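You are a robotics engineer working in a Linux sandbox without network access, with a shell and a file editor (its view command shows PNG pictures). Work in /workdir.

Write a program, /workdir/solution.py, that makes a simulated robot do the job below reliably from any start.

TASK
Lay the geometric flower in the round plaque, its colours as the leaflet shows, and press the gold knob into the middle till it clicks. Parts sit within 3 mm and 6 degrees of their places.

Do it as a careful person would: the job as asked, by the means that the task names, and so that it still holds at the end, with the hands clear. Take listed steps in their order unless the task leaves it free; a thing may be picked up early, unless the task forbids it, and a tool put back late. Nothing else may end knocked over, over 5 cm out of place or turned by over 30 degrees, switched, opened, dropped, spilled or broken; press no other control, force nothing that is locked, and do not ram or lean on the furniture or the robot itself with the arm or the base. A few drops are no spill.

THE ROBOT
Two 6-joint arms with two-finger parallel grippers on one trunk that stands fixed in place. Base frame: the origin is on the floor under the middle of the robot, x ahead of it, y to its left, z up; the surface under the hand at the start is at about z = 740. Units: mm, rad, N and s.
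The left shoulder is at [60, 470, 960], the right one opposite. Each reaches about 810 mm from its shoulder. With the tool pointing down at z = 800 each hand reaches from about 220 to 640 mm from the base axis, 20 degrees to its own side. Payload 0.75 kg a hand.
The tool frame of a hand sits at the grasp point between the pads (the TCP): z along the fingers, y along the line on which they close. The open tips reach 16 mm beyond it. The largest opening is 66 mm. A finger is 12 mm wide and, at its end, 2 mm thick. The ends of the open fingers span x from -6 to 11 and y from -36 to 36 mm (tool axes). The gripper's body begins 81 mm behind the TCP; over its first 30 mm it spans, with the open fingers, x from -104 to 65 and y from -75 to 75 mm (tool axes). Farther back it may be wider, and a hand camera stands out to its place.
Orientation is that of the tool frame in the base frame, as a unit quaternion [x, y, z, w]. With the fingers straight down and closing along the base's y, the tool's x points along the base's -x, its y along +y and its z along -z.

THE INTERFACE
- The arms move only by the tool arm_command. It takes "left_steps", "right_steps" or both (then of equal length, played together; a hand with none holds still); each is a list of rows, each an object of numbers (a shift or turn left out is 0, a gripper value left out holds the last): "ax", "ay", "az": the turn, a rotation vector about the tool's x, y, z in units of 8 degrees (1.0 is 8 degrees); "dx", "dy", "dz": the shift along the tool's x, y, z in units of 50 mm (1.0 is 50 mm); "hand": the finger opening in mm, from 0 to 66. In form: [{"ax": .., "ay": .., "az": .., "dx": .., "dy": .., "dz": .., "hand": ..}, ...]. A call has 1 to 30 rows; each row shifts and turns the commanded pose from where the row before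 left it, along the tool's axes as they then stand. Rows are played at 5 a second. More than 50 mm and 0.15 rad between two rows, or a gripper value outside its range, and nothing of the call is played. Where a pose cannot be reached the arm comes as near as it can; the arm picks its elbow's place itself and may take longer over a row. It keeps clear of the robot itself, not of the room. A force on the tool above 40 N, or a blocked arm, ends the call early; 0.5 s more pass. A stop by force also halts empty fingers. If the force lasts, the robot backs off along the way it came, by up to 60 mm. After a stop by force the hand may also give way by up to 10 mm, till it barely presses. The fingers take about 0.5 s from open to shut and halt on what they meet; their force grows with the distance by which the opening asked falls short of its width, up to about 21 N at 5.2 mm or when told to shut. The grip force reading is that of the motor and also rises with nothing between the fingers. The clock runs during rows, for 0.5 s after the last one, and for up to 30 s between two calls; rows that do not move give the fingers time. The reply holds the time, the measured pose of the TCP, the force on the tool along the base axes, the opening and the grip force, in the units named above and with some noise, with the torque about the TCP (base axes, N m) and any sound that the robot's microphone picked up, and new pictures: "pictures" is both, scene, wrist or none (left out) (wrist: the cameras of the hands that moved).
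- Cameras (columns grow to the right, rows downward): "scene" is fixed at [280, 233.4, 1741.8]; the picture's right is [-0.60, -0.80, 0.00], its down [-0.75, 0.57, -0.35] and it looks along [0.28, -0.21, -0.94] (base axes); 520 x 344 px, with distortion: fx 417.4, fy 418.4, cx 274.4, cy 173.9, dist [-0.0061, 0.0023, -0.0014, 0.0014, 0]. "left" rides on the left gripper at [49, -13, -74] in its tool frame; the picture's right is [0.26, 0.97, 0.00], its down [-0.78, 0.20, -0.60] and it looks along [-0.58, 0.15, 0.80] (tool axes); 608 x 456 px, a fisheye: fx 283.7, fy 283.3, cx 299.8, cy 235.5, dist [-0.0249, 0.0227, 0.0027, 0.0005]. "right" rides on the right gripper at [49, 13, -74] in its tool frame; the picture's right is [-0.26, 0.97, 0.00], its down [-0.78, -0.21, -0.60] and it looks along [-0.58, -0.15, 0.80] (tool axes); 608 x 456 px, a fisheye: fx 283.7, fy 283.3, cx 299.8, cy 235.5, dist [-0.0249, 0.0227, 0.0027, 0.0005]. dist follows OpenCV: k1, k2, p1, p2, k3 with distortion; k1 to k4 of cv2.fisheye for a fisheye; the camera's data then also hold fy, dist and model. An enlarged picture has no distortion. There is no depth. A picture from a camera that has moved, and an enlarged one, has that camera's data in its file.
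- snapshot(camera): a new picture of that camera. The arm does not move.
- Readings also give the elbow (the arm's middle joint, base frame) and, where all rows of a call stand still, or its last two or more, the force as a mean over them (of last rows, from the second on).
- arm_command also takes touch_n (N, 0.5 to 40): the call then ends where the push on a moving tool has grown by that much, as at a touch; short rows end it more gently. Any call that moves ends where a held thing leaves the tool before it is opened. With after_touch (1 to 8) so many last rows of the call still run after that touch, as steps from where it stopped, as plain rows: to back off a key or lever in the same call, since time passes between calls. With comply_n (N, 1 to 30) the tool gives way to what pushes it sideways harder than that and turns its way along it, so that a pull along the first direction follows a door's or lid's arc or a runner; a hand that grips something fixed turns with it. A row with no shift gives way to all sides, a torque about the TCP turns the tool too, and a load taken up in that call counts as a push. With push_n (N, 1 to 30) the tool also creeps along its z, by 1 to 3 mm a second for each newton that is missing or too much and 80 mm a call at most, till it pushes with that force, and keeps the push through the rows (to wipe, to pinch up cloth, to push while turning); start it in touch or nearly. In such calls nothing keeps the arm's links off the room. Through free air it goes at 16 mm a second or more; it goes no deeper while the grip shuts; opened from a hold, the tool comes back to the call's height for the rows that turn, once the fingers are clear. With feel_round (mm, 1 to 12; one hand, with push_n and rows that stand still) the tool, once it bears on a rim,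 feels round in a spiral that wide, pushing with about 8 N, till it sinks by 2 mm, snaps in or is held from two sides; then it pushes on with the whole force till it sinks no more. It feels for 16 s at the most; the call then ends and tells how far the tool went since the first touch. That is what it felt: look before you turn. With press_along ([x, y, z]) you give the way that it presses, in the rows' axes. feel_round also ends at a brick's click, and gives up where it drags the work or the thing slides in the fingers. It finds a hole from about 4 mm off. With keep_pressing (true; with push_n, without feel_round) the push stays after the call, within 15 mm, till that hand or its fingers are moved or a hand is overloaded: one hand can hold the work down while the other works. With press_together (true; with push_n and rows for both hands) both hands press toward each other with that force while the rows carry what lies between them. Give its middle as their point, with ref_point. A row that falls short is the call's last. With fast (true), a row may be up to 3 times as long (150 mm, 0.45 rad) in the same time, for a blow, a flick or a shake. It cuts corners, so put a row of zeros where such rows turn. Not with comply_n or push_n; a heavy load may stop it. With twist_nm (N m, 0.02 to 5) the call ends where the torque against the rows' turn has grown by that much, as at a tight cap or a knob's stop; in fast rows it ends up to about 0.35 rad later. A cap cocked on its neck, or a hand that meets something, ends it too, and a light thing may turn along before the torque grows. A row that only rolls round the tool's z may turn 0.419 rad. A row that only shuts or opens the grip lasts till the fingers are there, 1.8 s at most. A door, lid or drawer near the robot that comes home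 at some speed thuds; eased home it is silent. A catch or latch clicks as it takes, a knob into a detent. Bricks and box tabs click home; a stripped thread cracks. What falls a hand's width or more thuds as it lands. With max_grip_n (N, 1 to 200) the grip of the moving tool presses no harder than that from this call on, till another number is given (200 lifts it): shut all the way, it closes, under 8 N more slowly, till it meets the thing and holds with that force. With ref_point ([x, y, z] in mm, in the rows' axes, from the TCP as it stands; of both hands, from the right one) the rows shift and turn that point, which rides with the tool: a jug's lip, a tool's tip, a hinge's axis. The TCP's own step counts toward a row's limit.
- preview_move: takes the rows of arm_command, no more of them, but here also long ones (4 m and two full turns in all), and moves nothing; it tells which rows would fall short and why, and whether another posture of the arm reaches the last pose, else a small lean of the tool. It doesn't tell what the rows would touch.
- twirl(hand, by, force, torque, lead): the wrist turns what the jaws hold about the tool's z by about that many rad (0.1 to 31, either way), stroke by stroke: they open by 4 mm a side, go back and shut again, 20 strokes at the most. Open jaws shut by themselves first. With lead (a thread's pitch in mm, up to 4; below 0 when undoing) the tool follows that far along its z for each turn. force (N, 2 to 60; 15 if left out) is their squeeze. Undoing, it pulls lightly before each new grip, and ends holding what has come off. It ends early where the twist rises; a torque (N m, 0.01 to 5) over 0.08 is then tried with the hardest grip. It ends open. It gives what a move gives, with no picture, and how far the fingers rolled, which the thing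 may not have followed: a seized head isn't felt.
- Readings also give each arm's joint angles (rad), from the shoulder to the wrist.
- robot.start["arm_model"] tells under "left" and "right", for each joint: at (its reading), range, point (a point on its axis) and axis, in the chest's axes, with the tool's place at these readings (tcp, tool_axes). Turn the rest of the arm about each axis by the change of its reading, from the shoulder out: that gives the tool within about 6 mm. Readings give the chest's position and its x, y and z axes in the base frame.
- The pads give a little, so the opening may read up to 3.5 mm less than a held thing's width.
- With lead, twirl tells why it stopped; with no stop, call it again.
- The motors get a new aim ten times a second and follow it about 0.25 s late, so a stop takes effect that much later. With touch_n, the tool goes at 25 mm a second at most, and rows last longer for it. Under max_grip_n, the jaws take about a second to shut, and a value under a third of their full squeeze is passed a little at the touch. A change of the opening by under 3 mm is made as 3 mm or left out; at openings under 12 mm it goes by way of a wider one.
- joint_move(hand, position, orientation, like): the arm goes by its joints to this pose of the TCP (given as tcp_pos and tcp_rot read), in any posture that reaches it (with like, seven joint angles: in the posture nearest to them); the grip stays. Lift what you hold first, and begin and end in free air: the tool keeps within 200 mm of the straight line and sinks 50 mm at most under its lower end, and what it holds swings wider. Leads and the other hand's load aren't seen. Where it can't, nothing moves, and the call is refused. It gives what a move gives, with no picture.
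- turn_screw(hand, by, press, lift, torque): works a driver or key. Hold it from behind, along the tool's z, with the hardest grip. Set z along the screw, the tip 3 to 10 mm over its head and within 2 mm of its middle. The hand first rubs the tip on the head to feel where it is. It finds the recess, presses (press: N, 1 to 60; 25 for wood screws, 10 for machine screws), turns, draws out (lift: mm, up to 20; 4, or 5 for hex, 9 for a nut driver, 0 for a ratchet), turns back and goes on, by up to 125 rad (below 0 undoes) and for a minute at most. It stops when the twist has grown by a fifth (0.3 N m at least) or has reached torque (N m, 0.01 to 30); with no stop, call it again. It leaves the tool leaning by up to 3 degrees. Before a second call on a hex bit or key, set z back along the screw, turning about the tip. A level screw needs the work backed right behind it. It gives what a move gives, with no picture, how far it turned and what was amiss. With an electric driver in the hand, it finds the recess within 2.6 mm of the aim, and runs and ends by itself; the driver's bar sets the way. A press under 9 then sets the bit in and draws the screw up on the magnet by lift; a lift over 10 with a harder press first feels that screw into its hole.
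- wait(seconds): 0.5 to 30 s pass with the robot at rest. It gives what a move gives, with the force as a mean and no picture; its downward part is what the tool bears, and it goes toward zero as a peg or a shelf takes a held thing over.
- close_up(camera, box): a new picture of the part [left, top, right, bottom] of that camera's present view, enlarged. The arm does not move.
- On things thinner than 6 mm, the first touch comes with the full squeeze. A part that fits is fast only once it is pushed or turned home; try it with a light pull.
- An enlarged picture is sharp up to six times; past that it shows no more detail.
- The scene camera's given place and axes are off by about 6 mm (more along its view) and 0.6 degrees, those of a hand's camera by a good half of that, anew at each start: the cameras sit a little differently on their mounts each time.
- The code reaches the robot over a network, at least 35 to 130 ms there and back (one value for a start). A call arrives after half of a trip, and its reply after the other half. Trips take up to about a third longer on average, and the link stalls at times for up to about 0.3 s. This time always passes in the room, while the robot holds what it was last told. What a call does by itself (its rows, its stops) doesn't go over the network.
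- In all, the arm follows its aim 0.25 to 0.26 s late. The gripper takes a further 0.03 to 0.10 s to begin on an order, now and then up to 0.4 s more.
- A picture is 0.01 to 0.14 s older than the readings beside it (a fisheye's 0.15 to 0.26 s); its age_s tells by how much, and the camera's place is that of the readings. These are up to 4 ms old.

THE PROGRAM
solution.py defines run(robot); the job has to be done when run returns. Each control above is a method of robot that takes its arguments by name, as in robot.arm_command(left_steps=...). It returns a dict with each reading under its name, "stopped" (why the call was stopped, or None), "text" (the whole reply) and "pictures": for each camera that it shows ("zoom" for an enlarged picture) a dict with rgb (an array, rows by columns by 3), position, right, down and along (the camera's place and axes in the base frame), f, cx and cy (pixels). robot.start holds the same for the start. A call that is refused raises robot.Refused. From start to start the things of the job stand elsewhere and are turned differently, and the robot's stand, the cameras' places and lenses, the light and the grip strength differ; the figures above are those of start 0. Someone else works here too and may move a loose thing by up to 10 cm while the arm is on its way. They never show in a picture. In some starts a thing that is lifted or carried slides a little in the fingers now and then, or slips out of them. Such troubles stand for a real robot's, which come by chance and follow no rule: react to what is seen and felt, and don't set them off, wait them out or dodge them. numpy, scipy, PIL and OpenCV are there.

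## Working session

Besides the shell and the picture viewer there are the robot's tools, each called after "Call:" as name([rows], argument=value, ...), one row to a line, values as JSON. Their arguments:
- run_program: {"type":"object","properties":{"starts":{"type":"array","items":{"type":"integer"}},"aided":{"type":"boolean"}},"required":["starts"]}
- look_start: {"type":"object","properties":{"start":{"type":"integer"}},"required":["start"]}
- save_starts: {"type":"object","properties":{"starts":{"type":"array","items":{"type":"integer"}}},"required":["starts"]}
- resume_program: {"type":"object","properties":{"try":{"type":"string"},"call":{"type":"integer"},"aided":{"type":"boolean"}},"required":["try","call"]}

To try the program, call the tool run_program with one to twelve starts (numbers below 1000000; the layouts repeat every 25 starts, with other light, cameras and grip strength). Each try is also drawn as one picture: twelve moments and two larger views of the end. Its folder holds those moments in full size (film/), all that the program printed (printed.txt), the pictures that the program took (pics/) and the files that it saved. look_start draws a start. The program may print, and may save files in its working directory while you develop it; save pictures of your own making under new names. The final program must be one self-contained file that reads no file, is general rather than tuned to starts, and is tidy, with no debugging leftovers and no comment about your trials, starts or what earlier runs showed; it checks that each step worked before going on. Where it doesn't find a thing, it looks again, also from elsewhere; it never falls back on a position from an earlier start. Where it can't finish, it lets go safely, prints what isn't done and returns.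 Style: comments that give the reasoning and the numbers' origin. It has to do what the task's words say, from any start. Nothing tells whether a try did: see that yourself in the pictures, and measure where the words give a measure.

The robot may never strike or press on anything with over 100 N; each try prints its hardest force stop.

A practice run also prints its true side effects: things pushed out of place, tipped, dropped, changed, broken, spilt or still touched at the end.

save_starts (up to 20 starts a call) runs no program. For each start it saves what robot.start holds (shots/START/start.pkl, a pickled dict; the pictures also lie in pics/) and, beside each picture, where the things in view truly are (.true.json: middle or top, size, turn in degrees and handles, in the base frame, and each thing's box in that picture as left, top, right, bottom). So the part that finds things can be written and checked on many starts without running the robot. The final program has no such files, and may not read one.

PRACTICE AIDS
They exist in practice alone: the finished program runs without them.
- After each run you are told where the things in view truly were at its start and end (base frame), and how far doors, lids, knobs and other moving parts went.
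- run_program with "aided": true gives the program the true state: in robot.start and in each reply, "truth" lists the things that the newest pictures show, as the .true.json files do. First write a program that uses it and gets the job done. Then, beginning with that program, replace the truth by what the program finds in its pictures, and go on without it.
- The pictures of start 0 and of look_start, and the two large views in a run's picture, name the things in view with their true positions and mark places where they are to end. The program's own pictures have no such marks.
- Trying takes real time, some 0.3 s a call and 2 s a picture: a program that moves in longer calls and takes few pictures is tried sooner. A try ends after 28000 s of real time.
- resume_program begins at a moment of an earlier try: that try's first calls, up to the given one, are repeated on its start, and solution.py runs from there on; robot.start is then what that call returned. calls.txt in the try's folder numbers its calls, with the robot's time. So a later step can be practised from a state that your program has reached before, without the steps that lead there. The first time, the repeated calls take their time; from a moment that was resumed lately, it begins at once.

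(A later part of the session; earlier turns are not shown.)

```bash
cd /workdir/dev; cat src/50_arm.py src/70_job.py
```

```text
# ---------------------------------------------------------------- The arms

class Trouble(Exception):
    """A step did not go as planned."""


# A fit to a picture that shows something quite different can end in a numeric error; that is one more failed look.
FAULTS = (Trouble, ArithmeticError, LookupError, ValueError, cv2.error)


class Link:
    """The robot's controls, with an ear on every reply."""

    def __init__(self, robot):
        self.robot, self.start, self.clicks = robot, robot.start, 0

    def call(self, control, **arguments):
        try:
            reply = getattr(self.robot, control)(**arguments)
        except self.robot.Refused as refusal:
            raise Trouble(f"the robot refused a call: {refusal}") from refusal
        self.clicks += len(re.findall(r"heard:.*(?:snap|click)", reply["text"]))
        return reply

    def picture(self, camera, box, white):
        if box is None:
            return Picture(self.call("snapshot", camera=camera)["pictures"][camera], white)
        return Picture(self.call("close_up", camera=camera, box=[int(v) for v in box])["pictures"]["zoom"], white)


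POINTING_DOWN = np.diag([-1.0, 1.0, -1.0])
FINGERTIP = np.array([0.0, 0.0, 16.0])
# Outer points of the hand in the tool's frame, from its data: the fingers' rails, the camera, the box opposite
# to it, and the wrist.
GRIPPER_BODY = np.array([(x, y * side, z) for side in (-1, 1) for x, y, z in (
    (25, 75, -81), (-25, 75, -81), (65, 25, -74), (-104, 30, -100), (40, 40, -160), (-40, 40, -160))])
# The robot does not let its hands into this corner before its own stand.
STAND_FRONT, STAND_TOP = 172.0, 875.0
# N mm per rad of each joint. At the tool they make 2.3 N/mm upward, 1 N/mm outward and only 0.3 N/mm sideways.
STIFFNESS = 1e3 * np.array([80, 330, 300, 30, 115, 30])
NO_FORCE = np.zeros(3)


def tool_axes(yaw, fingers=-EZ):
    """Tool orientation with the fingers along a vector and the camera looking toward yaw."""
    return swing(-EZ, fingers) @ turn(EZ * yaw) @ POINTING_DOWN


def tool_yaw(R):
    return heading(-(swing(R[:, 2], -EZ) @ R)[:, 0])


class Arm:
    """One arm, with three poses of its tool: the aim that it was sent, the reading, and the true pose.

    The reading differs from the aim by the joints' sag and friction, which steer makes up for. The true pose
    differs from the reading by errors: six joint offsets and a shift, then the camera's turn and shift on its mount.
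    """

    def __init__(self, link, side):
        self.link, self.side = link, side
        start = link.start
        model = start["arm_model"][side]
        points = np.array(model["point"])
        self.shoulder = points[1] + start["chest position"]
        self.sign = np.sign(self.shoulder[1])
        self.upper, self.fore, self.hand = np.linalg.norm(np.diff([*points[[1, 3, 5]], model["tcp"]], axis=0), axis=1)
        upper_arm = unit(points[3] - points[1])
        self.lowest_elbow = math.asin(upper_arm[2]) - (model["range"][1][1] - model["at"][1])
        self.errors = np.zeros(15)
        self.white = self.load = None
        self.take(start)
        # slack tells, from -1 to 1, where in its band of friction each joint stands.
        self.aim, self.slack, self.sag = self.read, np.zeros(6), np.zeros(6)
        self.mount = self.read.inv() @ Picture(start["pictures"][side]).pose

    def take(self, reply):
        self.read = Pose(Rotation.from_quat(reply[self.side + "_tcp_rot"]).as_matrix(), reply[self.side + "_tcp_pos"])
        self.width = reply[self.side + "_width"]
        self.force = np.array(reply[self.side + "_contact_force"])

    def wrist(self, pose):
        return pose.p - self.hand * pose.R[:, 2]

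    def stretch(self, pose):
        return np.linalg.norm(self.wrist(pose) - self.shoulder)

    def bearing(self, point):
        return heading(np.asarray(point)[:2] - self.shoulder[:2])

    def roll(self, pose):
        return wrap(tool_yaw(pose.R) - self.bearing(self.wrist(pose)))

    def joints(self, pose):
        """A point and the direction of each joint's axis, with the elbow up."""
        wrist = self.wrist(pose)
        span = self.stretch(pose)
        out = (wrist - self.shoulder) / span
        across = unit(np.cross(EZ, out))
        along = min((span ** 2 + self.upper ** 2 - self.fore ** 2) / (2 * span), self.upper - 1)
        elbow = self.shoulder + along * out + math.sqrt(self.upper ** 2 - along ** 2) * np.cross(out, across)
        forearm, fingers = unit(wrist - elbow), pose.R[:, 2]
        return [(self.shoulder, EZ), (self.shoulder, across), (elbow, across),
                (wrist, forearm), (wrist, unit(np.cross(forearm, fingers))), (wrist, fingers)]

    def reaches(self, pose, margin):
        """Whether the joints can bring the tool to this true pose; margin is an angle left to their stops."""
        read = self.reading(pose)
        if self.stretch(read) > self.upper + self.fore - 8 - 200 * margin or abs(self.roll(read)) > 2.9 - 3 * margin:
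            return False
        body = read(GRIPPER_BODY)
        if ((body[:, 0] < STAND_FRONT) & (body[:, 2] < STAND_TOP)).any():
            return False
        _, (_, across), (elbow, _), (_, forearm), (_, wrist_axis), (_, fingers) = self.joints(read)
        bend = math.atan2(np.cross(forearm, fingers) @ across, forearm @ fingers)
        spin = heading(wrist_axis @ read.R[:, [1, 0]])
        # With the fingers in line with the forearm, two of the wrist's joints fall together.
        if not 0.2 + margin < bend < 2.0 or abs(spin) > 3.0 - 3 * margin:
            return False
        return math.asin((elbow[2] - self.shoulder[2]) / self.upper) > self.lowest_elbow + 0.01 + margin

    def reaching(self, point, yaw, margin, least=0.0):
        """A tool pose at this point that leans outward no more than it has to; yaw None looks outward."""
        out = self.bearing(point)
        for lean in np.arange(least, 0.8, 0.035):
            fingers = math.sin(lean) * level(out) - math.cos(lean) * EZ
            pose = Pose(tool_axes(out if yaw is None else yaw, fingers), point)
            if self.reaches(pose, margin):
                return pose
        raise Trouble(f"a place is beyond the {self.side} arm's reach")

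    def tips_at(self, point, yaw, margin):
        """The same, with the fingertips at the point."""
        pose = self.reaching(point + EZ * FINGERTIP[2], yaw, margin + 0.01)
        return pose.shifted(point - pose(FINGERTIP))

    def jacobian(self, read):
        return np.array([np.r_[np.cross(axis, read.p - point), axis] for point, axis in self.joints(read)]).T

    def joint_changes(self, start, end):
        """How far each joint turns from a pose to one nearby."""
        return np.linalg.solve(self.jacobian(start), np.r_[end.p - start.p, turn_vector(end.R @ start.R.T)])

    def bent(self, read, angles):
        """The pose after each joint has turned by a small angle."""
        fix = Pose()
        for (point, axis), angle in zip(self.joints(read), angles):
            R = turn(axis * angle)
            fix = fix @ Pose(R, point - R @ point)
        return fix @ read

    def dead_band(self, read):
        """How far each joint trails its aim by friction; at the shoulder this grows with the arm's leverage."""
        return np.array([0.002, 2.8e-5 * apart(read.p, self.shoulder), 0.005, 0.002, 0.002, 0.002])

    def true(self, read, errors=None):
        errors = self.errors if errors is None else errors
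        return self.bent(read, errors[:6]).shifted(errors[6:9])

    def reading(self, pose):
        read = pose
        for _ in range(3):
            read = read @ self.true(read).inv() @ pose
        return read

    def camera_mount(self, errors):
        return Pose(turn(errors[9:12]) @ self.mount.R, self.mount.p + errors[12:15])

    @property
    def pose(self):
        return self.true(self.read)

    @property
    def lag(self):
        return self.read.p - self.aim.p

    def route(self, start, end, step):
        """Poses on a straight line; the roll is blended against the arm's plane, so never through its stop."""
        roll = self.roll(start)
        rolled = self.roll(end) - roll
        lean = turn_vector(swing(start.R[:, 2], end.R[:, 2]))
        swung = wrap(self.bearing(self.wrist(end)) - self.bearing(self.wrist(start))) + rolled
        count = math.ceil(max(1, np.linalg.norm(end.p - start.p) / step, math.hypot(swung, *lean) / 0.115))
        poses = []
        for s in np.arange(1, count + 1) / count:
            p, fingers = start.p + s * (end.p - start.p), turn(s * lean) @ start.R[:, 2]
            poses.append(Pose(tool_axes(self.bearing(p - self.hand * fingers) + roll + s * rolled, fingers), p))
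        return poses

    def rows(self, aims):
        """Rows of arm_command that lead through these aims, one a row unless that passes 50 mm or 0.15 rad."""
        rows, last = [], self.aim
        for aim in aims:
            step = last.inv() @ aim
            spin = turn_vector(step.R)
            parts = math.ceil(max(1, np.linalg.norm(spin) / 0.145, np.linalg.norm(step.p) / 48))
            for k in range(parts):
                values = np.r_[turn(-spin * k / parts) @ step.p / 50, np.degrees(spin) / 8] / parts
                rows.append(dict(zip(("dx", "dy", "dz", "ax", "ay", "az"), map(float, values))))
            last = aim
        return rows

    def move(self, pose, step=35, grip=None, rest=0):
        """Send the aim to a pose, for moves in free air where a centimetre does not matter."""
        play({self: self.route(self.aim, self.reading(pose), step)}, grip, rest)
        if rest:
            self.learn_sag(1)

    def steer(self, *poses, force=None, step=8, grip=None):
        """Bring the tool itself, not just its aim, through these poses; force is what it shall push with there.

        The force comes from the joints' own give, so the tool moves on by force / stiffness if nothing holds it.
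        """
        reads, aims, slack = [self.read], [], self.slack
        for pose in poses:
            reads += self.route(reads[-1], self.reading(pose), step)
        for last, read in zip(reads, reads[1:]):
            # A joint that has to turn by more than a milliradian is dragged to the far side of its band.
            slack = np.clip(slack - self.joint_changes(last, read) / 0.001, -1, 1)
            bend = 0 if force is None else self.jacobian(read)[:3].T @ force / STIFFNESS
            aims.append(self.bent(read, bend - self.sag - slack * self.dead_band(read)))
        play({self: aims}, grip, rest=3)
        keep('steer', side=self.side, goal=reads[-1], start=reads[0], read=self.read, aim=self.aim, force=force, stretch=self.stretch(reads[-1]), F=self.force)
        if force is None:
            self.learn_sag(0.6)

    def learn_sag(self, weight):
        """In free air, what friction does not explain of the lag is sag; 0.05 rad is more than any payload makes."""
        sag = self.joint_changes(self.aim, self.read) - self.slack * self.dead_band(self.read)
        self.sag += weight * (sag / max(1, abs(sag).max() / 0.05) - self.sag)

    def feel_down(self, most):
        """After a move downward, go on down till the hand stops following; False if it met nothing.

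        The arm gives by 1 mm for 2.3 N, so steps of 4 mm end with a push of 6 to 15 N.
        """
        for _ in range(math.ceil(most / 4)):
            height = self.read.p[2]
            play({self: [self.aim.shifted(-4 * EZ)]}, rest=3)
            note('feel', f1(height - self.read.p[2]), f1(self.force))
            if height - self.read.p[2] < 1.5:
                return True
        return False

    def set_grip(self, width):
        play({self: []}, min(66, width), rest=2)

    def look(self, box=None):
        """A picture of the hand's camera; its pose is the true one as far as it is known."""
        picture = self.link.picture(self.side, box, self.white)
        picture.read = picture.pose @ self.mount.inv()
        picture.tool = self.true(picture.read)
        picture.pose = picture.tool @ self.camera_mount(self.errors)
        return picture


def play(moves, grip=None, rest=0):
    """Send one arm or both through their aims; rest rows of standing still let them catch up."""
    rows = {arm: arm.rows(aims) for arm, aims in moves.items()}
    count = max(map(len, rows.values())) + rest
    for arm_rows in rows.values():
        arm_rows += [{"dx": 0.0} for _ in range(count - len(arm_rows))]
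        if grip is not None:
            arm_rows[0]["hand"] = float(grip)
    link = next(iter(moves)).link
    for k in range(0, count, 30):
        reply = link.call("arm_command", **{arm.side + "_steps": rows[arm][k:k + 30] for arm in moves})
        for arm in moves:
            arm.take(reply)
        if reply["stopped"] or "out of reach" in reply["text"]:
            # After a stop, the next rows count from where the hand is.
            for arm in moves:
                arm.aim = arm.read
            raise Trouble(reply["stopped"] or "a hand fell short of its way")
    for arm, aims in moves.items():
        for aim in aims:
            arm.slack = np.clip(arm.slack - arm.joint_changes(arm.aim, aim) / arm.dead_band(aim), -1, 1)
            arm.aim = aim
# ---------------------------------------------------------------- What is known of the table

# At this height of the fingertips, a held part passes 13 mm over one that lies loose on the plaque.
CARRY_Z = PLAQUE_Z + 38


def raised(pose, z):
    """A tool pose moved straight up or down so that its fingertips are at this height."""
    return pose.shifted(EZ * (z - pose(FINGERTIP)[2]))


class Table:
    """The arms, the cameras, and what is known of the things on the table."""

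    def __init__(self, robot):
        self.link = Link(robot)
        self.arms = self.left, self.right = Arm(self.link, "left"), Arm(self.link, "right")
        self.scene = SceneCamera(self.link)
        self.parked = {}  # arm: which of its parking poses it is in
        self.plaque = self.home = self.goal = None  # where the plaque is, was found, and is worked on
        self.pattern = []  # the kind of part that belongs in each pocket
        self.hands = {}  # kind: the arm that lays it
        self.seated = set()  # the pockets in which the right part has been seen
        self.clicks_before_knob = math.inf
        self.loose, self.wood = [], np.zeros((0, 2))
        self.missed = []  # places where a part was looked for in vain
        self.draws, self.drawn = 0, 0  # how often the plaque was to be drawn in, and was
        self.stale = True  # whether things may have moved since the last look from above

    @property
    def clicked(self):
        """Whether a click was heard since the knob came to its hole."""
        return self.link.clicks > self.clicks_before_knob

    def pocket(self, index):
        return self.plaque @ POCKETS[index][1]

    def open_pockets(self, kind):
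        return [k for k, wanted in enumerate(self.pattern) if wanted is kind and k not in self.seated]

    def is_laid(self, pose):
        return any(apart(pose.p, self.pocket(k).p) < SAME_PLACE / 2 for k in self.seated)

    def known_parts(self):
        return self.loose + [(self.pattern[k].sunk, self.pocket(k)) for k in self.seated]

    def support(self, point):
        """Height of what a loose part lies on, to within 6 mm."""
        return PLAQUE_Z - 2 if apart(point, self.plaque.p) < PLAQUE_RADIUS else BOARD_Z

    def other(self, arm):
        return self.right if arm is self.left else self.left

    def lift(self, arm):
        if arm.pose(FINGERTIP)[2] < CARRY_Z - 4:
            arm.steer(raised(arm.pose, CARRY_Z), step=12)

    def let_go(self, arm):
        """Take the load off the arm, so that it doesn't spring aside, open a little, and rise."""
        if arm.pose(FINGERTIP)[2] < CARRY_Z - 4:
            arm.steer(arm.pose, force=NO_FORCE)
        if arm.width > 5:
            arm.set_grip(arm.width + 7)
        arm.load = None
        self.lift(arm)

    def park(self, arm, choice=0):
        if self.parked.get(arm) == choice:
            return
        self.lift(arm)
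        home = parking_poses(arm, self.scene.whole.pose.p)[choice]
        # Never lower than the start on the way: beside the table there may be furniture.
        above = home.shifted(EZ * max(0, arm.aim.p[2] - home.p[2]))
        play({arm: arm.route(arm.aim, above, 45) + [home]}, grip=66, rest=2)
        self.parked[arm] = choice

    def unpark(self, arm):
        """Come forward high over the table's edge, clear of the robot's stand."""
        if self.parked.pop(arm, None) is not None:
            point = np.array([380, 0.6 * arm.shoulder[1], TABLE_Z + 200])
            arm.move(Pose(tool_axes(arm.bearing(point)), point), step=45, rest=2)

    def use(self, arm):
        """Clear the way for this arm."""
        self.park(self.other(arm))
        self.unpark(arm)
        return arm

    def travel(self, arm, pose, grip=None):
        """Over everything on the table to a point above this pose."""
        self.lift(arm)
        arm.steer(raised(pose, max(pose(FINGERTIP)[2], CARRY_Z)), step=35, grip=grip)

    def lookouts(self):
        """Pictures from high above the table by the hands' cameras, for what the scene camera misses."""
        for arm in self.arms:
            for x, y in ((340, 110), (430, 330), (330, 290)):
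                self.lift(self.use(arm))
                arm.move(arm.reaching(np.array([x, y * arm.sign, TABLE_Z + 210]), 0.0, 0.06), grip=66, rest=3)
                yield arm.look()

    def find_plaque(self):
        """The plaque and a picture of it: from above with the arms folded in several ways, else by a hand's camera."""
        yaw = self.plaque.yaw if self.plaque else 0.0
        for choice in range(4):
            for arm in self.arms:
                self.park(arm, choice)
            found = self.scene.plaque(yaw, self.seated)
            if found:
                return found
        for picture in self.lookouts():
            middle = Pose.flat(np.mean(WORK_X), picture.pose.p[1], PLAQUE_Z, yaw)
            seen = see_plaque(picture, middle, (np.ptp(WORK_X) / 2,), self.seated)
            if seen:
                picture.pose = flattened(seen) @ seen.inv() @ picture.pose
                for arm in self.arms:
                    self.park(arm)
                if self.scene.white is None:
                    self.scene.white = grout_white(self.scene.look(), flattened(seen))
                return flattened(seen), picture
        raise Trouble("the plaque is not in sight")

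    def survey(self):
        """Fold the arms away, find the plaque and the loose parts, and check the laid ones."""
        self.plaque, picture = self.find_plaque()
        self.seated = {k for k in self.seated
                       if self.clicked and self.pattern[k] is KNOB or lies_in(picture, self.pattern[k], self.pocket(k))}
        self.wood, self.loose = self.scene.wood(self.plaque), []
        self.add_loose(self.scene.parts(), self.scene.whole.pose.p)
        self.stale = False

    def add_loose(self, parts, eye):
        """Note parts that were spotted as if on a board. On the plaque they are 15 mm higher, so nearer to the eye."""
        for kind, pose in parts:
            view = eye - pose(EZ * kind.height / 2)
            higher = pose.shifted(view * 15 / view[2])
            if apart(higher.p, self.plaque.p) < PLAQUE_RADIUS:
                pose = higher
            if not self.is_laid(pose) and all(apart(pose.p, other.p) > SAME_PLACE for _, other in self.loose):
                self.loose.append((kind, pose))

    def find(self, picture, kind, rough, reach):
        """The pose of a part within reach of a rough one, as a hand's camera sees it; or None.

        A right fit agrees on three quarters of the edge or more, a wrong one on less than half.
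        """
        xs, ys = (rough.p[k] + np.array([-reach - 40, reach + 40]) for k in (0, 1))
        spotted = [pose for other, pose, _ in spot_parts(picture, kind.colour, xs, ys, self.support(rough.p))
                   if other is kind]
        best, most, enough = None, 0.55, 0.78 if kind.round else 0.87
        for pose in [rough] + sorted(spotted, key=lambda pose: apart(pose.p, rough.p)):
            # A fit that began far off may stop half way; a second one from there ends it.
            for _ in range(1 if kind.round else 2):
                # A part that was found where it was expected is not given up for a clearer one beside it.
                limit = SAME_PLACE if best and most > 0.7 else reach
                if most < enough and apart(pose.p, rough.p) < min(reach, limit):
                    pose, share = measure_part(picture, kind, pose)
                    note('find', kind.name, f1(pose.p), f1(eul(pose)), f2(share))
                    # A free tilt lets a wrong fit match more edge, so it has to show more.
                    share -= 0.17 * (pose.tilt > 0.06)
                    if share > most and not self.is_laid(pose):
                        best, most = pose, share
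        keep('find', pic=picture, name=kind.name, rough=rough, best=best, share=most)
        return best

    def miss(self, kind, place, what):
        """The trouble to raise when a part can't be taken here; next time another one is tried first."""
        self.missed.append(place)
        return Trouble(f"a {kind.name} {what}")

    def see_plaque(self, picture):
        """The plaque as this hand's picture has it. Used as it is, it cancels what is left of the arm's errors."""
        plaque = see_plaque(picture, self.plaque, (0, 25), self.seated)
        if plaque is None:
            keep('noplaque', pic=picture, plaque=self.plaque, seated=list(self.seated))
            raise Trouble("the plaque is not where it was seen")
        self.plaque = flattened(plaque)
        return plaque
```

```bash
cd /workdir/dev; cat src/90_run.py src/65_grasp.py src/20_shapes.py; cat summ.py S.py
```

```text
# ---------------------------------------------------------------- The job

def free_hands(table):
    """Lay down what a hand still holds, and bring the fingers clear of the work."""
    for arm in table.arms:
        if is_holding(arm):
            put_down(table, arm)
        elif arm not in table.parked:
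            table.let_go(arm)


def persist(table, tries, step, *arguments):
    """Repeat a step till it says that it is done. After any trouble, free the hands and look afresh."""
    troubles = 0
    for _ in range(tries):
        try:
            if table.stale:
                free_hands(table)
                table.survey()
            if step(table, *arguments):
                return
            troubles = 0
        except FAULTS as trouble:
            print("Looking again:", trouble)
            note('TROUBLE', trouble, '' if isinstance(trouble, Trouble) else __import__('traceback').format_exc())
            troubles, table.stale = troubles + 1, True
            if troubles >= min(tries, 10):  # by then each part of a kind has been tried three times
                raise
    raise Trouble("a step did not come to its end")


def read_leaflet(table):
    """Learn which colour belongs in which pocket. The plaque looks the same after a sixth of a turn."""
    y = table.plaque.p[1]

    def pictures():
        yield table.scene.look(leaflet_plane(y)([(up, across, 0) for up in PAGE_X for across in PAGE_Y]))
        yield table.scene.look()
        yield from table.lookouts()

    for picture in pictures():
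        flower = read_flower(picture, y)
        if flower:
            yaw, table.pattern = flower
            table.plaque = nearest_turn(table.plaque, yaw)
            table.hands = {kind: arm_for(table, kind) for kind in KINDS}
            return True
    raise Trouble("the leaflet cannot be read")


def calibrate_arm(table, arm):
    """A plaque that was moved meanwhile would pass for an error of the arm, so it is looked for once more."""
    calibrate(table.use(arm), table.plaque)
    if apart(table.find_plaque()[0].p, table.plaque.p) > 6:
        raise Trouble("the plaque has been moved")
    return True


def lay_next(table, kinds):
    """Lay one more part, in the leaflet's order: the inner ring, the outer one, the knob. True when none is left."""
    kind = next((kind for kind in kinds if table.open_pockets(kind)), None)
    if kind is None:
        return True
    if draw_in(table):
        lay(table, kind)
    return False


def make_flower(table):
    persist(table, 4, read_leaflet)
    for arm in table.arms:
        persist(table, 4, calibrate_arm, arm)
    # Each part may take three rounds or so. The looks from above between the stages check all pockets again,
    # and what has come out is laid anew.
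    table.stale = True
    persist(table, 45, lay_next, PETALS)
    table.stale = True
    persist(table, 14, lay_next, KINDS)
    persist(table, 4, press_knob)
    persist(table, 8, lay_next, KINDS)


def put_back(table):
    table.stale = True
    persist(table, 5, push_back)


def withdraw(table):
    """Whatever went before, the hands end empty and folded away."""
    free_hands(table)
    for arm in table.arms:
        if arm not in table.parked:
            table.park(arm)


def run(robot):
    table = Table(robot)
    for stage, failure in ((make_flower, "Giving up"), (put_back, "The plaque is not back in its place"),
                           (withdraw, "The hands may not be clear")):
        try:
            stage(table)
        except FAULTS as trouble:
            print(f"{failure}: {trouble}")
    missing = [kind.name for kind in KINDS for _ in table.open_pockets(kind)]
    if missing or not table.pattern:
        print("Not laid:", ", ".join(missing) or "all parts")
    if not table.clicked:
        print("The knob has not clicked.")
    elif not missing:
        print("The flower is laid and the knob has clicked.")
# ---------------------------------------------------------------- Ways to take a part and to put it in

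# The fingertips end this far over a part's bottom, so they stay 2.5 mm over the plaque when it is in its pocket.
TIP_HEIGHT = POCKET_DEPTH + 2.5
# Points of an open finger, from its pad outward: it tapers from 9 mm to 3 mm over its last 26 mm.
FINGER = np.array([(x, y, z) for x in (-7, 2, 11) for z, thick in ((16, 3), (8, 5), (0, 7), (-10, 9))
                   for y in (0, thick)], float)


def grasp_pose(flip, pitch):
    """The tool in a part's frame: pads on its flats, leaning along its length."""
    R = turn(EY * pitch) @ tool_axes(flip)
    return Pose(R, EZ * (TIP_HEIGHT + 3 * abs(math.sin(pitch))) - R @ FINGERTIP)


class Grasp:
    """A way to take a part: the tool in the part's frame as it comes, and once the pads have squared the part.

    twist and roll are what the pads have to square; gap is the room beside each open finger.
    The cost is 0 for an upright, square grasp with 8 mm of room, and about 3 for one that is just tolerable.
    """

    def __init__(self, kind, flip, pitch, yaw, twist, roll, gap):
        self.key, self.lengthwise = (flip, pitch), yaw != 0 and not kind.round
        self.hold = Pose(turn(EZ * yaw * self.lengthwise)) @ grasp_pose(flip, pitch)
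        extent = (lifted(kind.outline) @ turn(EZ * (yaw + twist)))[:, 1]
        self.opening = min(66.0, np.ptp(extent) + 2 * gap)
        middle = level(yaw + twist + math.pi / 2) * (extent.max() + extent.min()) / 2
        R = turn(EZ * (yaw + twist)) @ turn(EX * roll) @ grasp_pose(flip, pitch).R
        self.approach = Pose(R, self.hold(FINGERTIP) + middle - R @ FINGERTIP)
        self.cost = 3 * pitch ** 2 + 4 * abs(twist) + 7 * abs(roll) + 3 * self.lengthwise + 0.15 * (8 - gap)


@functools.lru_cache(maxsize=None)
def all_grasps(kind):
    """Cheapest first. A petal turns square between closing pads from 20 degrees off.

    Its pointed ends give no such hold: taken lengthwise, it is only carried to a better place.
    """
    flips, pitches = (0, math.pi), np.radians(np.arange(-48, 49, 4))
    if kind is KNOB:
        # The camera is kept 25 degrees or more off the knob's axis, so that the rim shows how it is held.
        ways, flips, pitches = [(yaw, 0, 0) for yaw in np.arange(18) * math.pi / 9], (0,), pitches[pitches < 0.1]
    else:
        ways = ([(0, twist, roll) for twist in (0, -0.17, 0.17, -0.35, 0.35) for roll in (0, -0.17, 0.17)]
                + [(math.pi / 2, 0, roll) for roll in (0, -0.12, 0.12)])
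    choices = itertools.product(flips, pitches, ways, (8, 4.5))
    return sorted((Grasp(kind, flip, pitch, *way, gap) for flip, pitch, way, gap in choices), key=lambda g: g.cost)


def body_is_clear(tool, top):
    return tool(GRIPPER_BODY)[:, 2].min() > top


def finger_room(tool, opening, parts):
    """Least sideways distance between the open fingers and these parts."""
    points = tool(np.vstack([(FINGER + [0, opening / 2, 0]) * [1, side, 1] for side in (-1, 1)]))
    room = 99.0
    for kind, pose in parts:
        local = pose.inv()(points)
        local = local[local[:, 2] < kind.height + 4]
        room = ((local[:, None, :2] - kind.outline) * kind.normals).sum(2).max(1).min(initial=room)
    return room


class Seat:
    """A part's way into a pocket: pointed end first, like a foot into a shoe. nose is that end's side of x.

    The pocket leaves 0.5 mm a side, and the arm comes to rest about 1 mm from where it is sent. But held
    back by 4 mm, a dipped point has over 2 mm of room a side; pushed forward, it is centred by the pocket's
    corner, and as the part comes level its sides follow.
    """

    def __init__(self, kind, index, yaw, nose):
        self.index, self.nose = index, nose
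        self.place = POCKETS[index][1] @ Pose.flat(0, 0, 0, yaw)
        self.length = (kind.outline[:, 0] * nose).max()
        # With the point 4.5 mm deep, the part's widest place then meets the rim.
        self.tilt = min(0.15, 4.5 / (self.length + 5))
        self.back = 3.0 if kind.round else 4.0

    def pose(self, tilt, back, depth):
        """The part in the plaque's frame, with these shares of the tilt and the way back, and its point so deep."""
        point = [self.nose * (self.length - self.back * back), 0, -depth]
        tipped = Pose(turn(EY * self.nose * self.tilt * tilt), point)
        return self.place @ tipped @ Pose(p=[-self.nose * self.length, 0, 0])


def all_seats(kind, index):
    """The knob may go in at each sixth of a turn: the fingers then stand between the petals' points."""
    if kind.turns == 1:
        return [Seat(kind, index, 0, -1)]
    turns = 6 if kind is KNOB else 2
    return [Seat(kind, index, k * 2 * math.pi / turns, nose) for k in range(turns) for nose in (-1, 1)]


def strain(arm, tool):
    """The cost of a nearly straight elbow, with which the arm follows its aim badly."""
    return 0.02 * max(0, arm.stretch(tool) - 570)


def best_seat(arm, plaque, seats, hold):
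    """The seat that a part, held like this, can be brought into with the hand most upright; or None."""
    best, least = None, math.inf
    for seat in seats:
        tools = [plaque @ seat.pose(*stage) @ hold for stage in ((1, 1, 3), (0, 0, POCKET_DEPTH))]
        cost = max(math.pi - tool.tilt + strain(arm, tool) for tool in tools) + 0.05 * abs(arm.roll(tools[1]))
        if cost < least and all(body_is_clear(tool, PLAQUE_Z + 20) and arm.reaches(tool, 0.06) for tool in tools):
            best, least = seat, cost
    return best


def choose_grasp(arm, kind, pose, others, plaque, seats):
    """The cheapest grasp, whether it leads straight into a seat (else the part is laid down nearer), and its cost."""
    leads, best = {}, (None, False, 99.0)
    others = [(other, place) for other, place in others if apart(place.p, pose.p) < 90]
    for grasp in all_grasps(kind):
        if grasp.cost >= best[2]:
            break
        tool = pose @ grasp.approach
        if not (body_is_clear(tool, TABLE_Z + 28) and arm.reaches(tool, 0.03)):
            continue
        if not grasp.lengthwise and grasp.key not in leads:
            leads[grasp.key] = best_seat(arm, plaque, seats, grasp.hold) is not None
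        direct = not grasp.lengthwise and leads[grasp.key]
        squeeze = max(0, 4 - finger_room(tool, grasp.opening, others))
        cost = grasp.cost + 3 * (not direct) + strain(arm, tool) + 0.6 * squeeze
        if cost < best[2]:
            best = grasp, direct, cost
    return best
# ---------------------------------------------------------------- The plaque

def mirrored(half):
    """Anticlockwise outline from its upper half, which starts and ends on the x axis."""
    half = np.array(half, float)
    return np.vstack([half, half[-2:0:-1] * [1, -1]])


def regular(radius, corners, phase=0.0):
    a = phase + np.arange(corners) * 2 * math.pi / corners
    return radius * np.c_[np.cos(a), np.sin(a)]


def edge_normals(outline):
    along = unit(np.roll(outline, -1, 0) - outline)
    return np.c_[along[:, 1], -along[:, 0]]


def grown(outline, by):
    """The outline with each edge moved outward."""
    n = edge_normals(outline)
    before = np.roll(n, 1, 0)
    return outline + by * (n + before) / (1 + (n * before).sum(1, keepdims=True))


def lifted(xy, z=0.0):
    return np.c_[xy, np.full(len(xy), z)]


def along_edge(a, b, pitch, margin):
    """Points on a line, kept off its ends, where corners blur the edge."""
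    length = np.linalg.norm(b - a)
    count = max(1, int((length - 2 * margin) / pitch) + 1)
    s = np.linspace(margin, length - margin, count) if count > 1 else np.array([length / 2])
    return a + s[:, None] * (b - a) / length


# The table's height is the task's. All other sizes are the kit's own, measured in enlarged pictures.
# The plaque's frame is in the middle of its top, with x through a slim pocket.
TABLE_Z = 740.0
PLAQUE_RADIUS, PLAQUE_HEIGHT, POCKET_DEPTH = 124.0, 22.0, 6.0
PLAQUE_Z = TABLE_Z + PLAQUE_HEIGHT
SLIM_POCKET = mirrored([(28.64, 0), (19.18, 8.45), (8.02, 13.01), (-8.02, 13.01), (-19.18, 8.45), (-28.64, 0)])
WIDE_POCKET = mirrored([(20.45, 0), (15.31, 11.26), (7.1, 18.44), (-7.1, 18.44), (-36.83, 0)])
KNOB_HOLE = regular(14.89, 12, math.pi / 12)
SLIM_RING, WIDE_RING = 51.52, 95.2
SIXTH = math.pi / 3
# Outline and place of six slim pockets, of six wide ones between and beyond them, and of the knob's hole.
POCKETS = ([(SLIM_POCKET, Pose.flat(*level(k * SIXTH) * SLIM_RING, k * SIXTH)) for k in range(6)]
           + [(WIDE_POCKET, Pose.flat(*level((k + .5) * SIXTH) * WIDE_RING, (k + .5) * SIXTH)) for k in range(6)]
           + [(KNOB_HOLE, Pose())])
import sys,glob,re
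for d in sorted(glob.glob(f'/workdir/runs/{sys.argv[1]}_start*')):
    L=open(d+'/notes.txt').read().split('\n')
    c=lambda w:sum(w in l for l in L)
    print(d[-11:],'plans',c(' PLAN '),'level',c(' level '),'dips',sum(' dip ' in l and ' dip ' not in p for p,l in zip(L,L[1:])),'putdown',c('PUT DOWN'),'askew',c('ASKEW'),'draw',c(' fingers ')//2, 'press',[l.split()[2] for l in L if ' press ' in l][-1:])
    for l in L:
        if 'TROUBLE' in l or ' TEXT ' in l and 'snap' not in l: print('    ',l[:150])
import build as _b, pickle, json, time, glob, sys
from PIL import Image
from mont import mont
_s=_b.source(); open('/workdir/dev/_all.py','w').write(_s)
exec(compile(_s,'/workdir/dev/_all.py','exec'))
def note(*a): pass
def keep(*a,**k): pass
def f1(v): return np.round(np.asarray(v, float), 1).tolist()
def f2(v): return np.round(np.asarray(v, float), 2).tolist()
np.set_printoptions(precision=2,suppress=True,linewidth=200)
def eul(P): return np.degrees(Rotation.from_matrix(P.R).as_euler('xyz'))
def unplain(v):
    if isinstance(v,tuple) and len(v) and isinstance(v[0],str) and v[0]=='Pose': return Pose(v[1],v[2])
    if isinstance(v,tuple) and len(v) and isinstance(v[0],str) and v[0]=='Picture':
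        p=Picture.__new__(Picture); p.__dict__.update({k:unplain(x) for k,x in v[1].items()}); return p
    if isinstance(v,list): return [unplain(x) for x in v]
    if isinstance(v,dict): return {k:unplain(x) for k,x in v.items()}
    return v
def load(run): return unplain(pickle.load(open(f'/workdir/runs/{run}/log.pkl','rb')))
def truth_of(n):
    out={}
    for c in ('scene','left','right'):
        t=json.load(open(f'/workdir/shots/{n}/pics/000_{c}.true.json')); t=t['things'] if isinstance(t,dict) else t
        for x in t: out[(x['name'],tuple(x['centre']))]=x
    return list(out.values())
def overlay(pic,kind,pose,im=None,col=(255,0,255),up=1):
    im=(pic.rgb.copy() if up==1 else cv2.resize(pic.rgb,None,fx=up,fy=up,interpolation=cv2.INTER_CUBIC)) if im is None else im
    c=kind.silhouette(pose.inv().p); pts=np.vstack([np.linspace(a,b,5) for a,b in zip(c,np.roll(c,-1,0))])
    uv=(pic.pixels(pose(pts))+.5)*up-.5; cv2.polylines(im,[np.int32(uv*16)],True,col,1,cv2.LINE_AA,4); return im
KN={k.name:k for k in KINDS}
def pic_file(path, white=None):
    d=json.load(open(path[:-4]+'.json')); d['rgb']=np.array(Image.open(path).convert('RGB')); return Picture(d,white)
```

```bash
cd /workdir/dev; grep -n -E "width|held|pick err|TROUBLE|PLAN|level|PUT" ../runs/024_start11/notes.txt | cut -c1-170 | sed -n 25,110p; echo; python3 - <<'E'
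import glob,re,collections
W=collections.defaultdict(list)
for f in glob.glob('/workdir/runs/02[0-4]_start*/notes.txt'):
    name=None
    for l in open(f):
        m=re.search(r' PLAN (\w+ \w+)',l)
        if m: name=m.group(1); lw='lengthwise True' in l
        m=re.search(r' width ([\d.]+)',l)
        if m and name and not lw: W[name].append(float(m.group(1)))
for k,v in W.items(): print(k,sorted(v))
E
```

```text
183:204 PLAN teal petal pocket 3 direct True lengthwise False [3.14, 0.0] cost 0.0 opening 41.0
186:209 pick err [0.6, -0.2, -0.1]
187:210 width 23.7
189:213 held [1.0, 0.7, 23.6] [0.4, -0.7, 0.8] [-0.0, 0.0, -0.3] 1.0
193:216 held [1.1, 0.6, 23.4] [0.1, 0.0, 0.1] [-0.0, 0.0, 0.1] 0.96
201:223 level [0.0, -0.2, -4.4] [0.0, -0.3, -0.3] [-1.6, 6.3, -0.9]
207:230 PLAN teal petal pocket 1 direct True lengthwise False [0.0, 0.0] cost 0.0 opening 41.0
210:235 pick err [-1.7, 0.2, -0.7]
211:236 pick err [0.4, 0.2, -0.5]
212:237 width 23.7
214:240 held [1.0, 0.6, 23.2] [-0.7, 0.6, 0.8] [0.0, -0.0, -0.3] 0.95
218:243 held [1.2, 0.6, 23.1] [-0.1, -0.0, 0.2] [0.0, -0.0, 0.0] 0.95
224:248 level [-0.4, 0.1, -6.8] [0.2, 0.2, -0.1] [-2.9, 3.5, 4.1]
236:257 PLAN blue petal pocket 6 direct True lengthwise False [0.0, -0.28] cost 0.2 opening 51.9
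245:262 pick err [-0.5, 0.4, 0.4]
246:263 width 34.9
248:266 held [0.9, 0.2, 25.4] [1.2, 0.2, 0.3] [0.1, -0.1, -0.3] 0.82
252:269 held [1.0, 0.2, 25.3] [-0.1, 0.0, 0.1] [-0.1, -0.0, 0.1] 0.82
261:277 level [1.0, 0.3, -6.0] [0.2, -0.3, -0.4] [-3.0, -4.5, 5.5]
267:284 PLAN blue petal pocket 8 direct True lengthwise False [0.0, 0.0] cost 0.0 opening 51.9
270:289 pick err [1.1, 0.6, 0.6]
271:290 width 34.9
273:293 held [0.1, 0.5, 24.9] [0.6, 0.5, 0.2] [0.0, -0.1, 0.1] 0.9
278:297 held [0.0, 0.5, 25.1] [0.0, -0.0, -0.1] [0.0, -0.1, 0.0] 0.92
284:302 level [-0.3, 0.7, -6.3] [0.4, -0.0, 0.2] [-0.3, 2.0, 3.6]
290:309 PLAN blue petal pocket 10 direct True lengthwise False [0.0, 0.21] cost 3.2 opening 54.5
293:314 pick err [-0.8, -0.3, -1.8]
294:315 pick err [1.6, 0.7, 3.8]
295:315 TROUBLE a blue petal or something beside it is under a finger 
308:328 PLAN blue petal pocket 10 direct True lengthwise False [0.0, 0.21] cost 3.2 opening 54.5
311:334 pick err [0.2, -1.1, 0.3]
312:335 width 38.0
314:339 held [-1.3, 1.3, 22.0] [-0.9, 1.3, 3.5] [-2.9, -0.4, -13.8] 0.35
318:342 held [-0.9, 1.6, 21.6] [-1.3, 1.6, 3.9] [-2.7, -0.3, -12.6] 0.33
328:351 level [-2.2, -0.1, -3.5] [0.2, 0.0, 0.1] [2.7, 3.4, 1.6]
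331:356 TROUBLE a blue petal does not lie in its pocket 
350:367 PLAN blue petal pocket 10 direct True lengthwise False [0.0, 0.0] cost 0.0 opening 51.9
359:372 pick err [-0.8, -0.5, -1.4]
360:373 width 35.5
362:376 held [-0.8, 0.7, 26.8] [1.3, 0.7, -3.7] [0.0, 0.0, 0.9] 0.64
366:379 held [-0.7, 0.9, 26.6] [-0.1, 0.1, 0.2] [0.0, -0.0, 0.3] 0.63
373:385 level [-2.0, 0.4, -4.1] [0.0, 0.2, 0.1] [3.2, 2.9, 2.1]
376:390 TROUBLE a blue petal does not lie in its pocket 
395:401 PLAN blue petal pocket 10 direct True lengthwise False [0.0, 0.0] cost 0.0 opening 51.9
404:406 pick err [0.2, -1.0, 0.8]
405:407 width 34.9
407:410 held [0.4, 0.3, 24.4] [0.5, 0.3, 1.0] [-0.0, -0.1, 0.2] 0.92
411:413 held [0.5, 0.3, 24.4] [-0.1, 0.0, 0.1] [-0.0, -0.1, 0.0] 0.92
418:419 level [-0.1, -0.3, -6.1] [0.1, 0.0, -0.2] [5.8, 4.6, -0.9]
430:426 PLAN green petal pocket 7 direct True lengthwise False [0.0, -0.14] cost 0.1 opening 51.9
439:431 pick err [1.3, 1.7, 0.8]
440:432 pick err [0.7, 0.1, 0.3]
441:433 width 35.1
443:436 held [1.7, -0.0, 24.3] [0.1, -0.0, 0.6] [0.0, 0.1, -0.0] 0.76
449:441 held [0.6, 0.3, 25.9] [1.3, 0.3, -1.5] [0.0, -0.0, -0.3] 0.67
455:447 held [2.1, 0.1, 23.9] [-1.8, -0.2, 1.8] [-0.0, 3.8, -0.1] 0.77
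459:450 held [2.4, 0.1, 23.6] [-0.3, -0.0, 0.2] [-0.0, -0.0, 0.2] 0.78
468:458 level [-0.1, 0.6, -5.5] [0.2, 0.1, 0.1] [0.1, 0.0, 8.4]
474:465 PLAN green petal pocket 11 direct True lengthwise False [0.0, -0.14] cost 0.1 opening 51.9
477:470 pick err [0.3, -0.5, -0.3]
478:471 width 34.9
480:474 held [0.7, 0.4, 24.5] [1.0, 0.4, 0.1] [-0.1, 0.1, 0.4] 0.88
484:477 held [0.6, 0.4, 24.6] [0.0, 0.0, -0.0] [-0.0, 0.1, -0.1] 0.89
490:482 level [-0.3, 0.3, -6.6] [0.1, 0.2, -0.1] [-2.1, -3.3, 4.7]
502:489 PLAN green petal pocket 9 direct False lengthwise False [0.0, 0.7] cost 5.6 opening 53.7
511:494 pick err [-0.9, 0.3, -1.2]
512:495 width 36.3
513:496 PUT DOWN [405.0, -345.0, 740.0]
517:504 PLAN green petal pocket 9 direct True lengthwise False [3.14, 0.0] cost 0.0 opening 51.9
520:509 pick err [1.3, 0.2, 0.8]
521:510 width 34.9
523:513 held [-1.0, 0.3, 25.2] [-1.2, -0.3, 0.1] [0.0, -0.0, -0.2] 0.87
528:517 held [-1.0, 0.4, 25.1] [0.0, -0.0, 0.1] [0.0, -0.0, -0.1] 0.87
534:522 level [-1.4, 0.2, -6.6] [0.1, -0.0, 0.2] [2.7, 4.3, -0.3]
552:538 PLAN gold knob pocket 12 direct True lengthwise False [0.0, -0.35] cost 0.4 opening 44.1
555:544 pick err [-1.1, -0.0, 0.2]
556:545 width 26.2
557:548 held [-0.7, 0.9, 22.7] [2.1, 0.9, 3.7] [0.3, -0.1, -0.6] 0.87
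561:552 held [-0.7, 0.8, 22.7] [0.1, -0.0, 0.0] [-0.1, -0.1, 0.2] 0.87
567:557 level [1.3, 1.0, -5.3] [-0.3, -0.4, 0.3] [3.9, -8.4, -2.5]

yellow petal [23.7, 23.7, 23.7, 23.8, 23.8, 23.8, 23.8, 23.8, 23.8, 23.8, 23.8, 23.8, 23.8, 23.8, 23.8, 23.8, 23.8, 23.8, 23.8, 23.8, 23.8, 23.8, 23.8, 23.8, 23.8, 23.8, 23.8, 23.8, 23.8, 23.8, 23.9, 23.9, 23.9, 23.9, 23.9, 23.9, 23.9, 23.9, 23.9, 23.9, 23.9, 23.9, 23.9, 23.9, 24.0, 24.0, 24.0, 24.0, 24.0, 24.0, 24.2, 24.2, 24.5]
teal petal [23.7, 23.7, 23.7, 23.8, 23.8, 23.8, 23.8, 23.8, 23.8, 23.8, 23.8, 23.8, 23.8, 23.8, 23.8, 23.8, 23.8, 23.8, 23.8, 23.8, 23.8, 23.8, 23.8, 23.8, 23.8, 23.8, 23.8, 23.8, 23.8, 23.8, 23.8, 23.8, 23.8, 23.8, 23.9, 23.9, 23.9, 23.9, 23.9, 23.9, 23.9, 23.9, 23.9, 23.9, 23.9, 23.9, 23.9, 24.0, 24.0, 24.0, 24.1]
blue petal [34.7, 34.7, 34.7, 34.7, 34.7, 34.7, 34.7, 34.7, 34.7, 34.7, 34.7, 34.7, 34.7, 34.8, 34.8, 34.8, 34.8, 34.8, 34.8, 34.8, 34.8, 34.8, 34.8, 34.8, 34.8, 34.9, 34.9, 34.9, 34.9, 34.9, 34.9, 34.9, 34.9, 34.9, 34.9, 34.9, 35.0, 35.0, 35.0, 35.0, 35.0, 35.0, 35.0, 35.0, 35.0, 35.1, 35.4, 35.5, 35.5, 35.7, 36.2, 36.7, 38.0]
green petal [34.7, 34.7, 34.7, 34.7, 34.7, 34.7, 34.7, 34.7, 34.7, 34.7, 34.7, 34.7, 34.7, 34.7, 34.7, 34.8, 34.8, 34.8, 34.8, 34.8, 34.8, 34.8, 34.8, 34.8, 34.8, 34.8, 34.8, 34.8, 34.9, 34.9, 34.9, 34.9, 34.9, 34.9, 34.9, 34.9, 34.9, 35.0, 35.0, 35.0, 35.0, 35.1, 35.3, 36.3, 36.3, 36.5]
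gold knob [26.1, 26.2, 26.2, 26.4, 26.4, 26.4, 26.4, 26.4, 26.4, 26.4, 26.4, 26.4, 26.4, 26.4, 26.5, 26.5, 26.5, 26.5, 26.6, 26.6, 26.7, 26.7]
```

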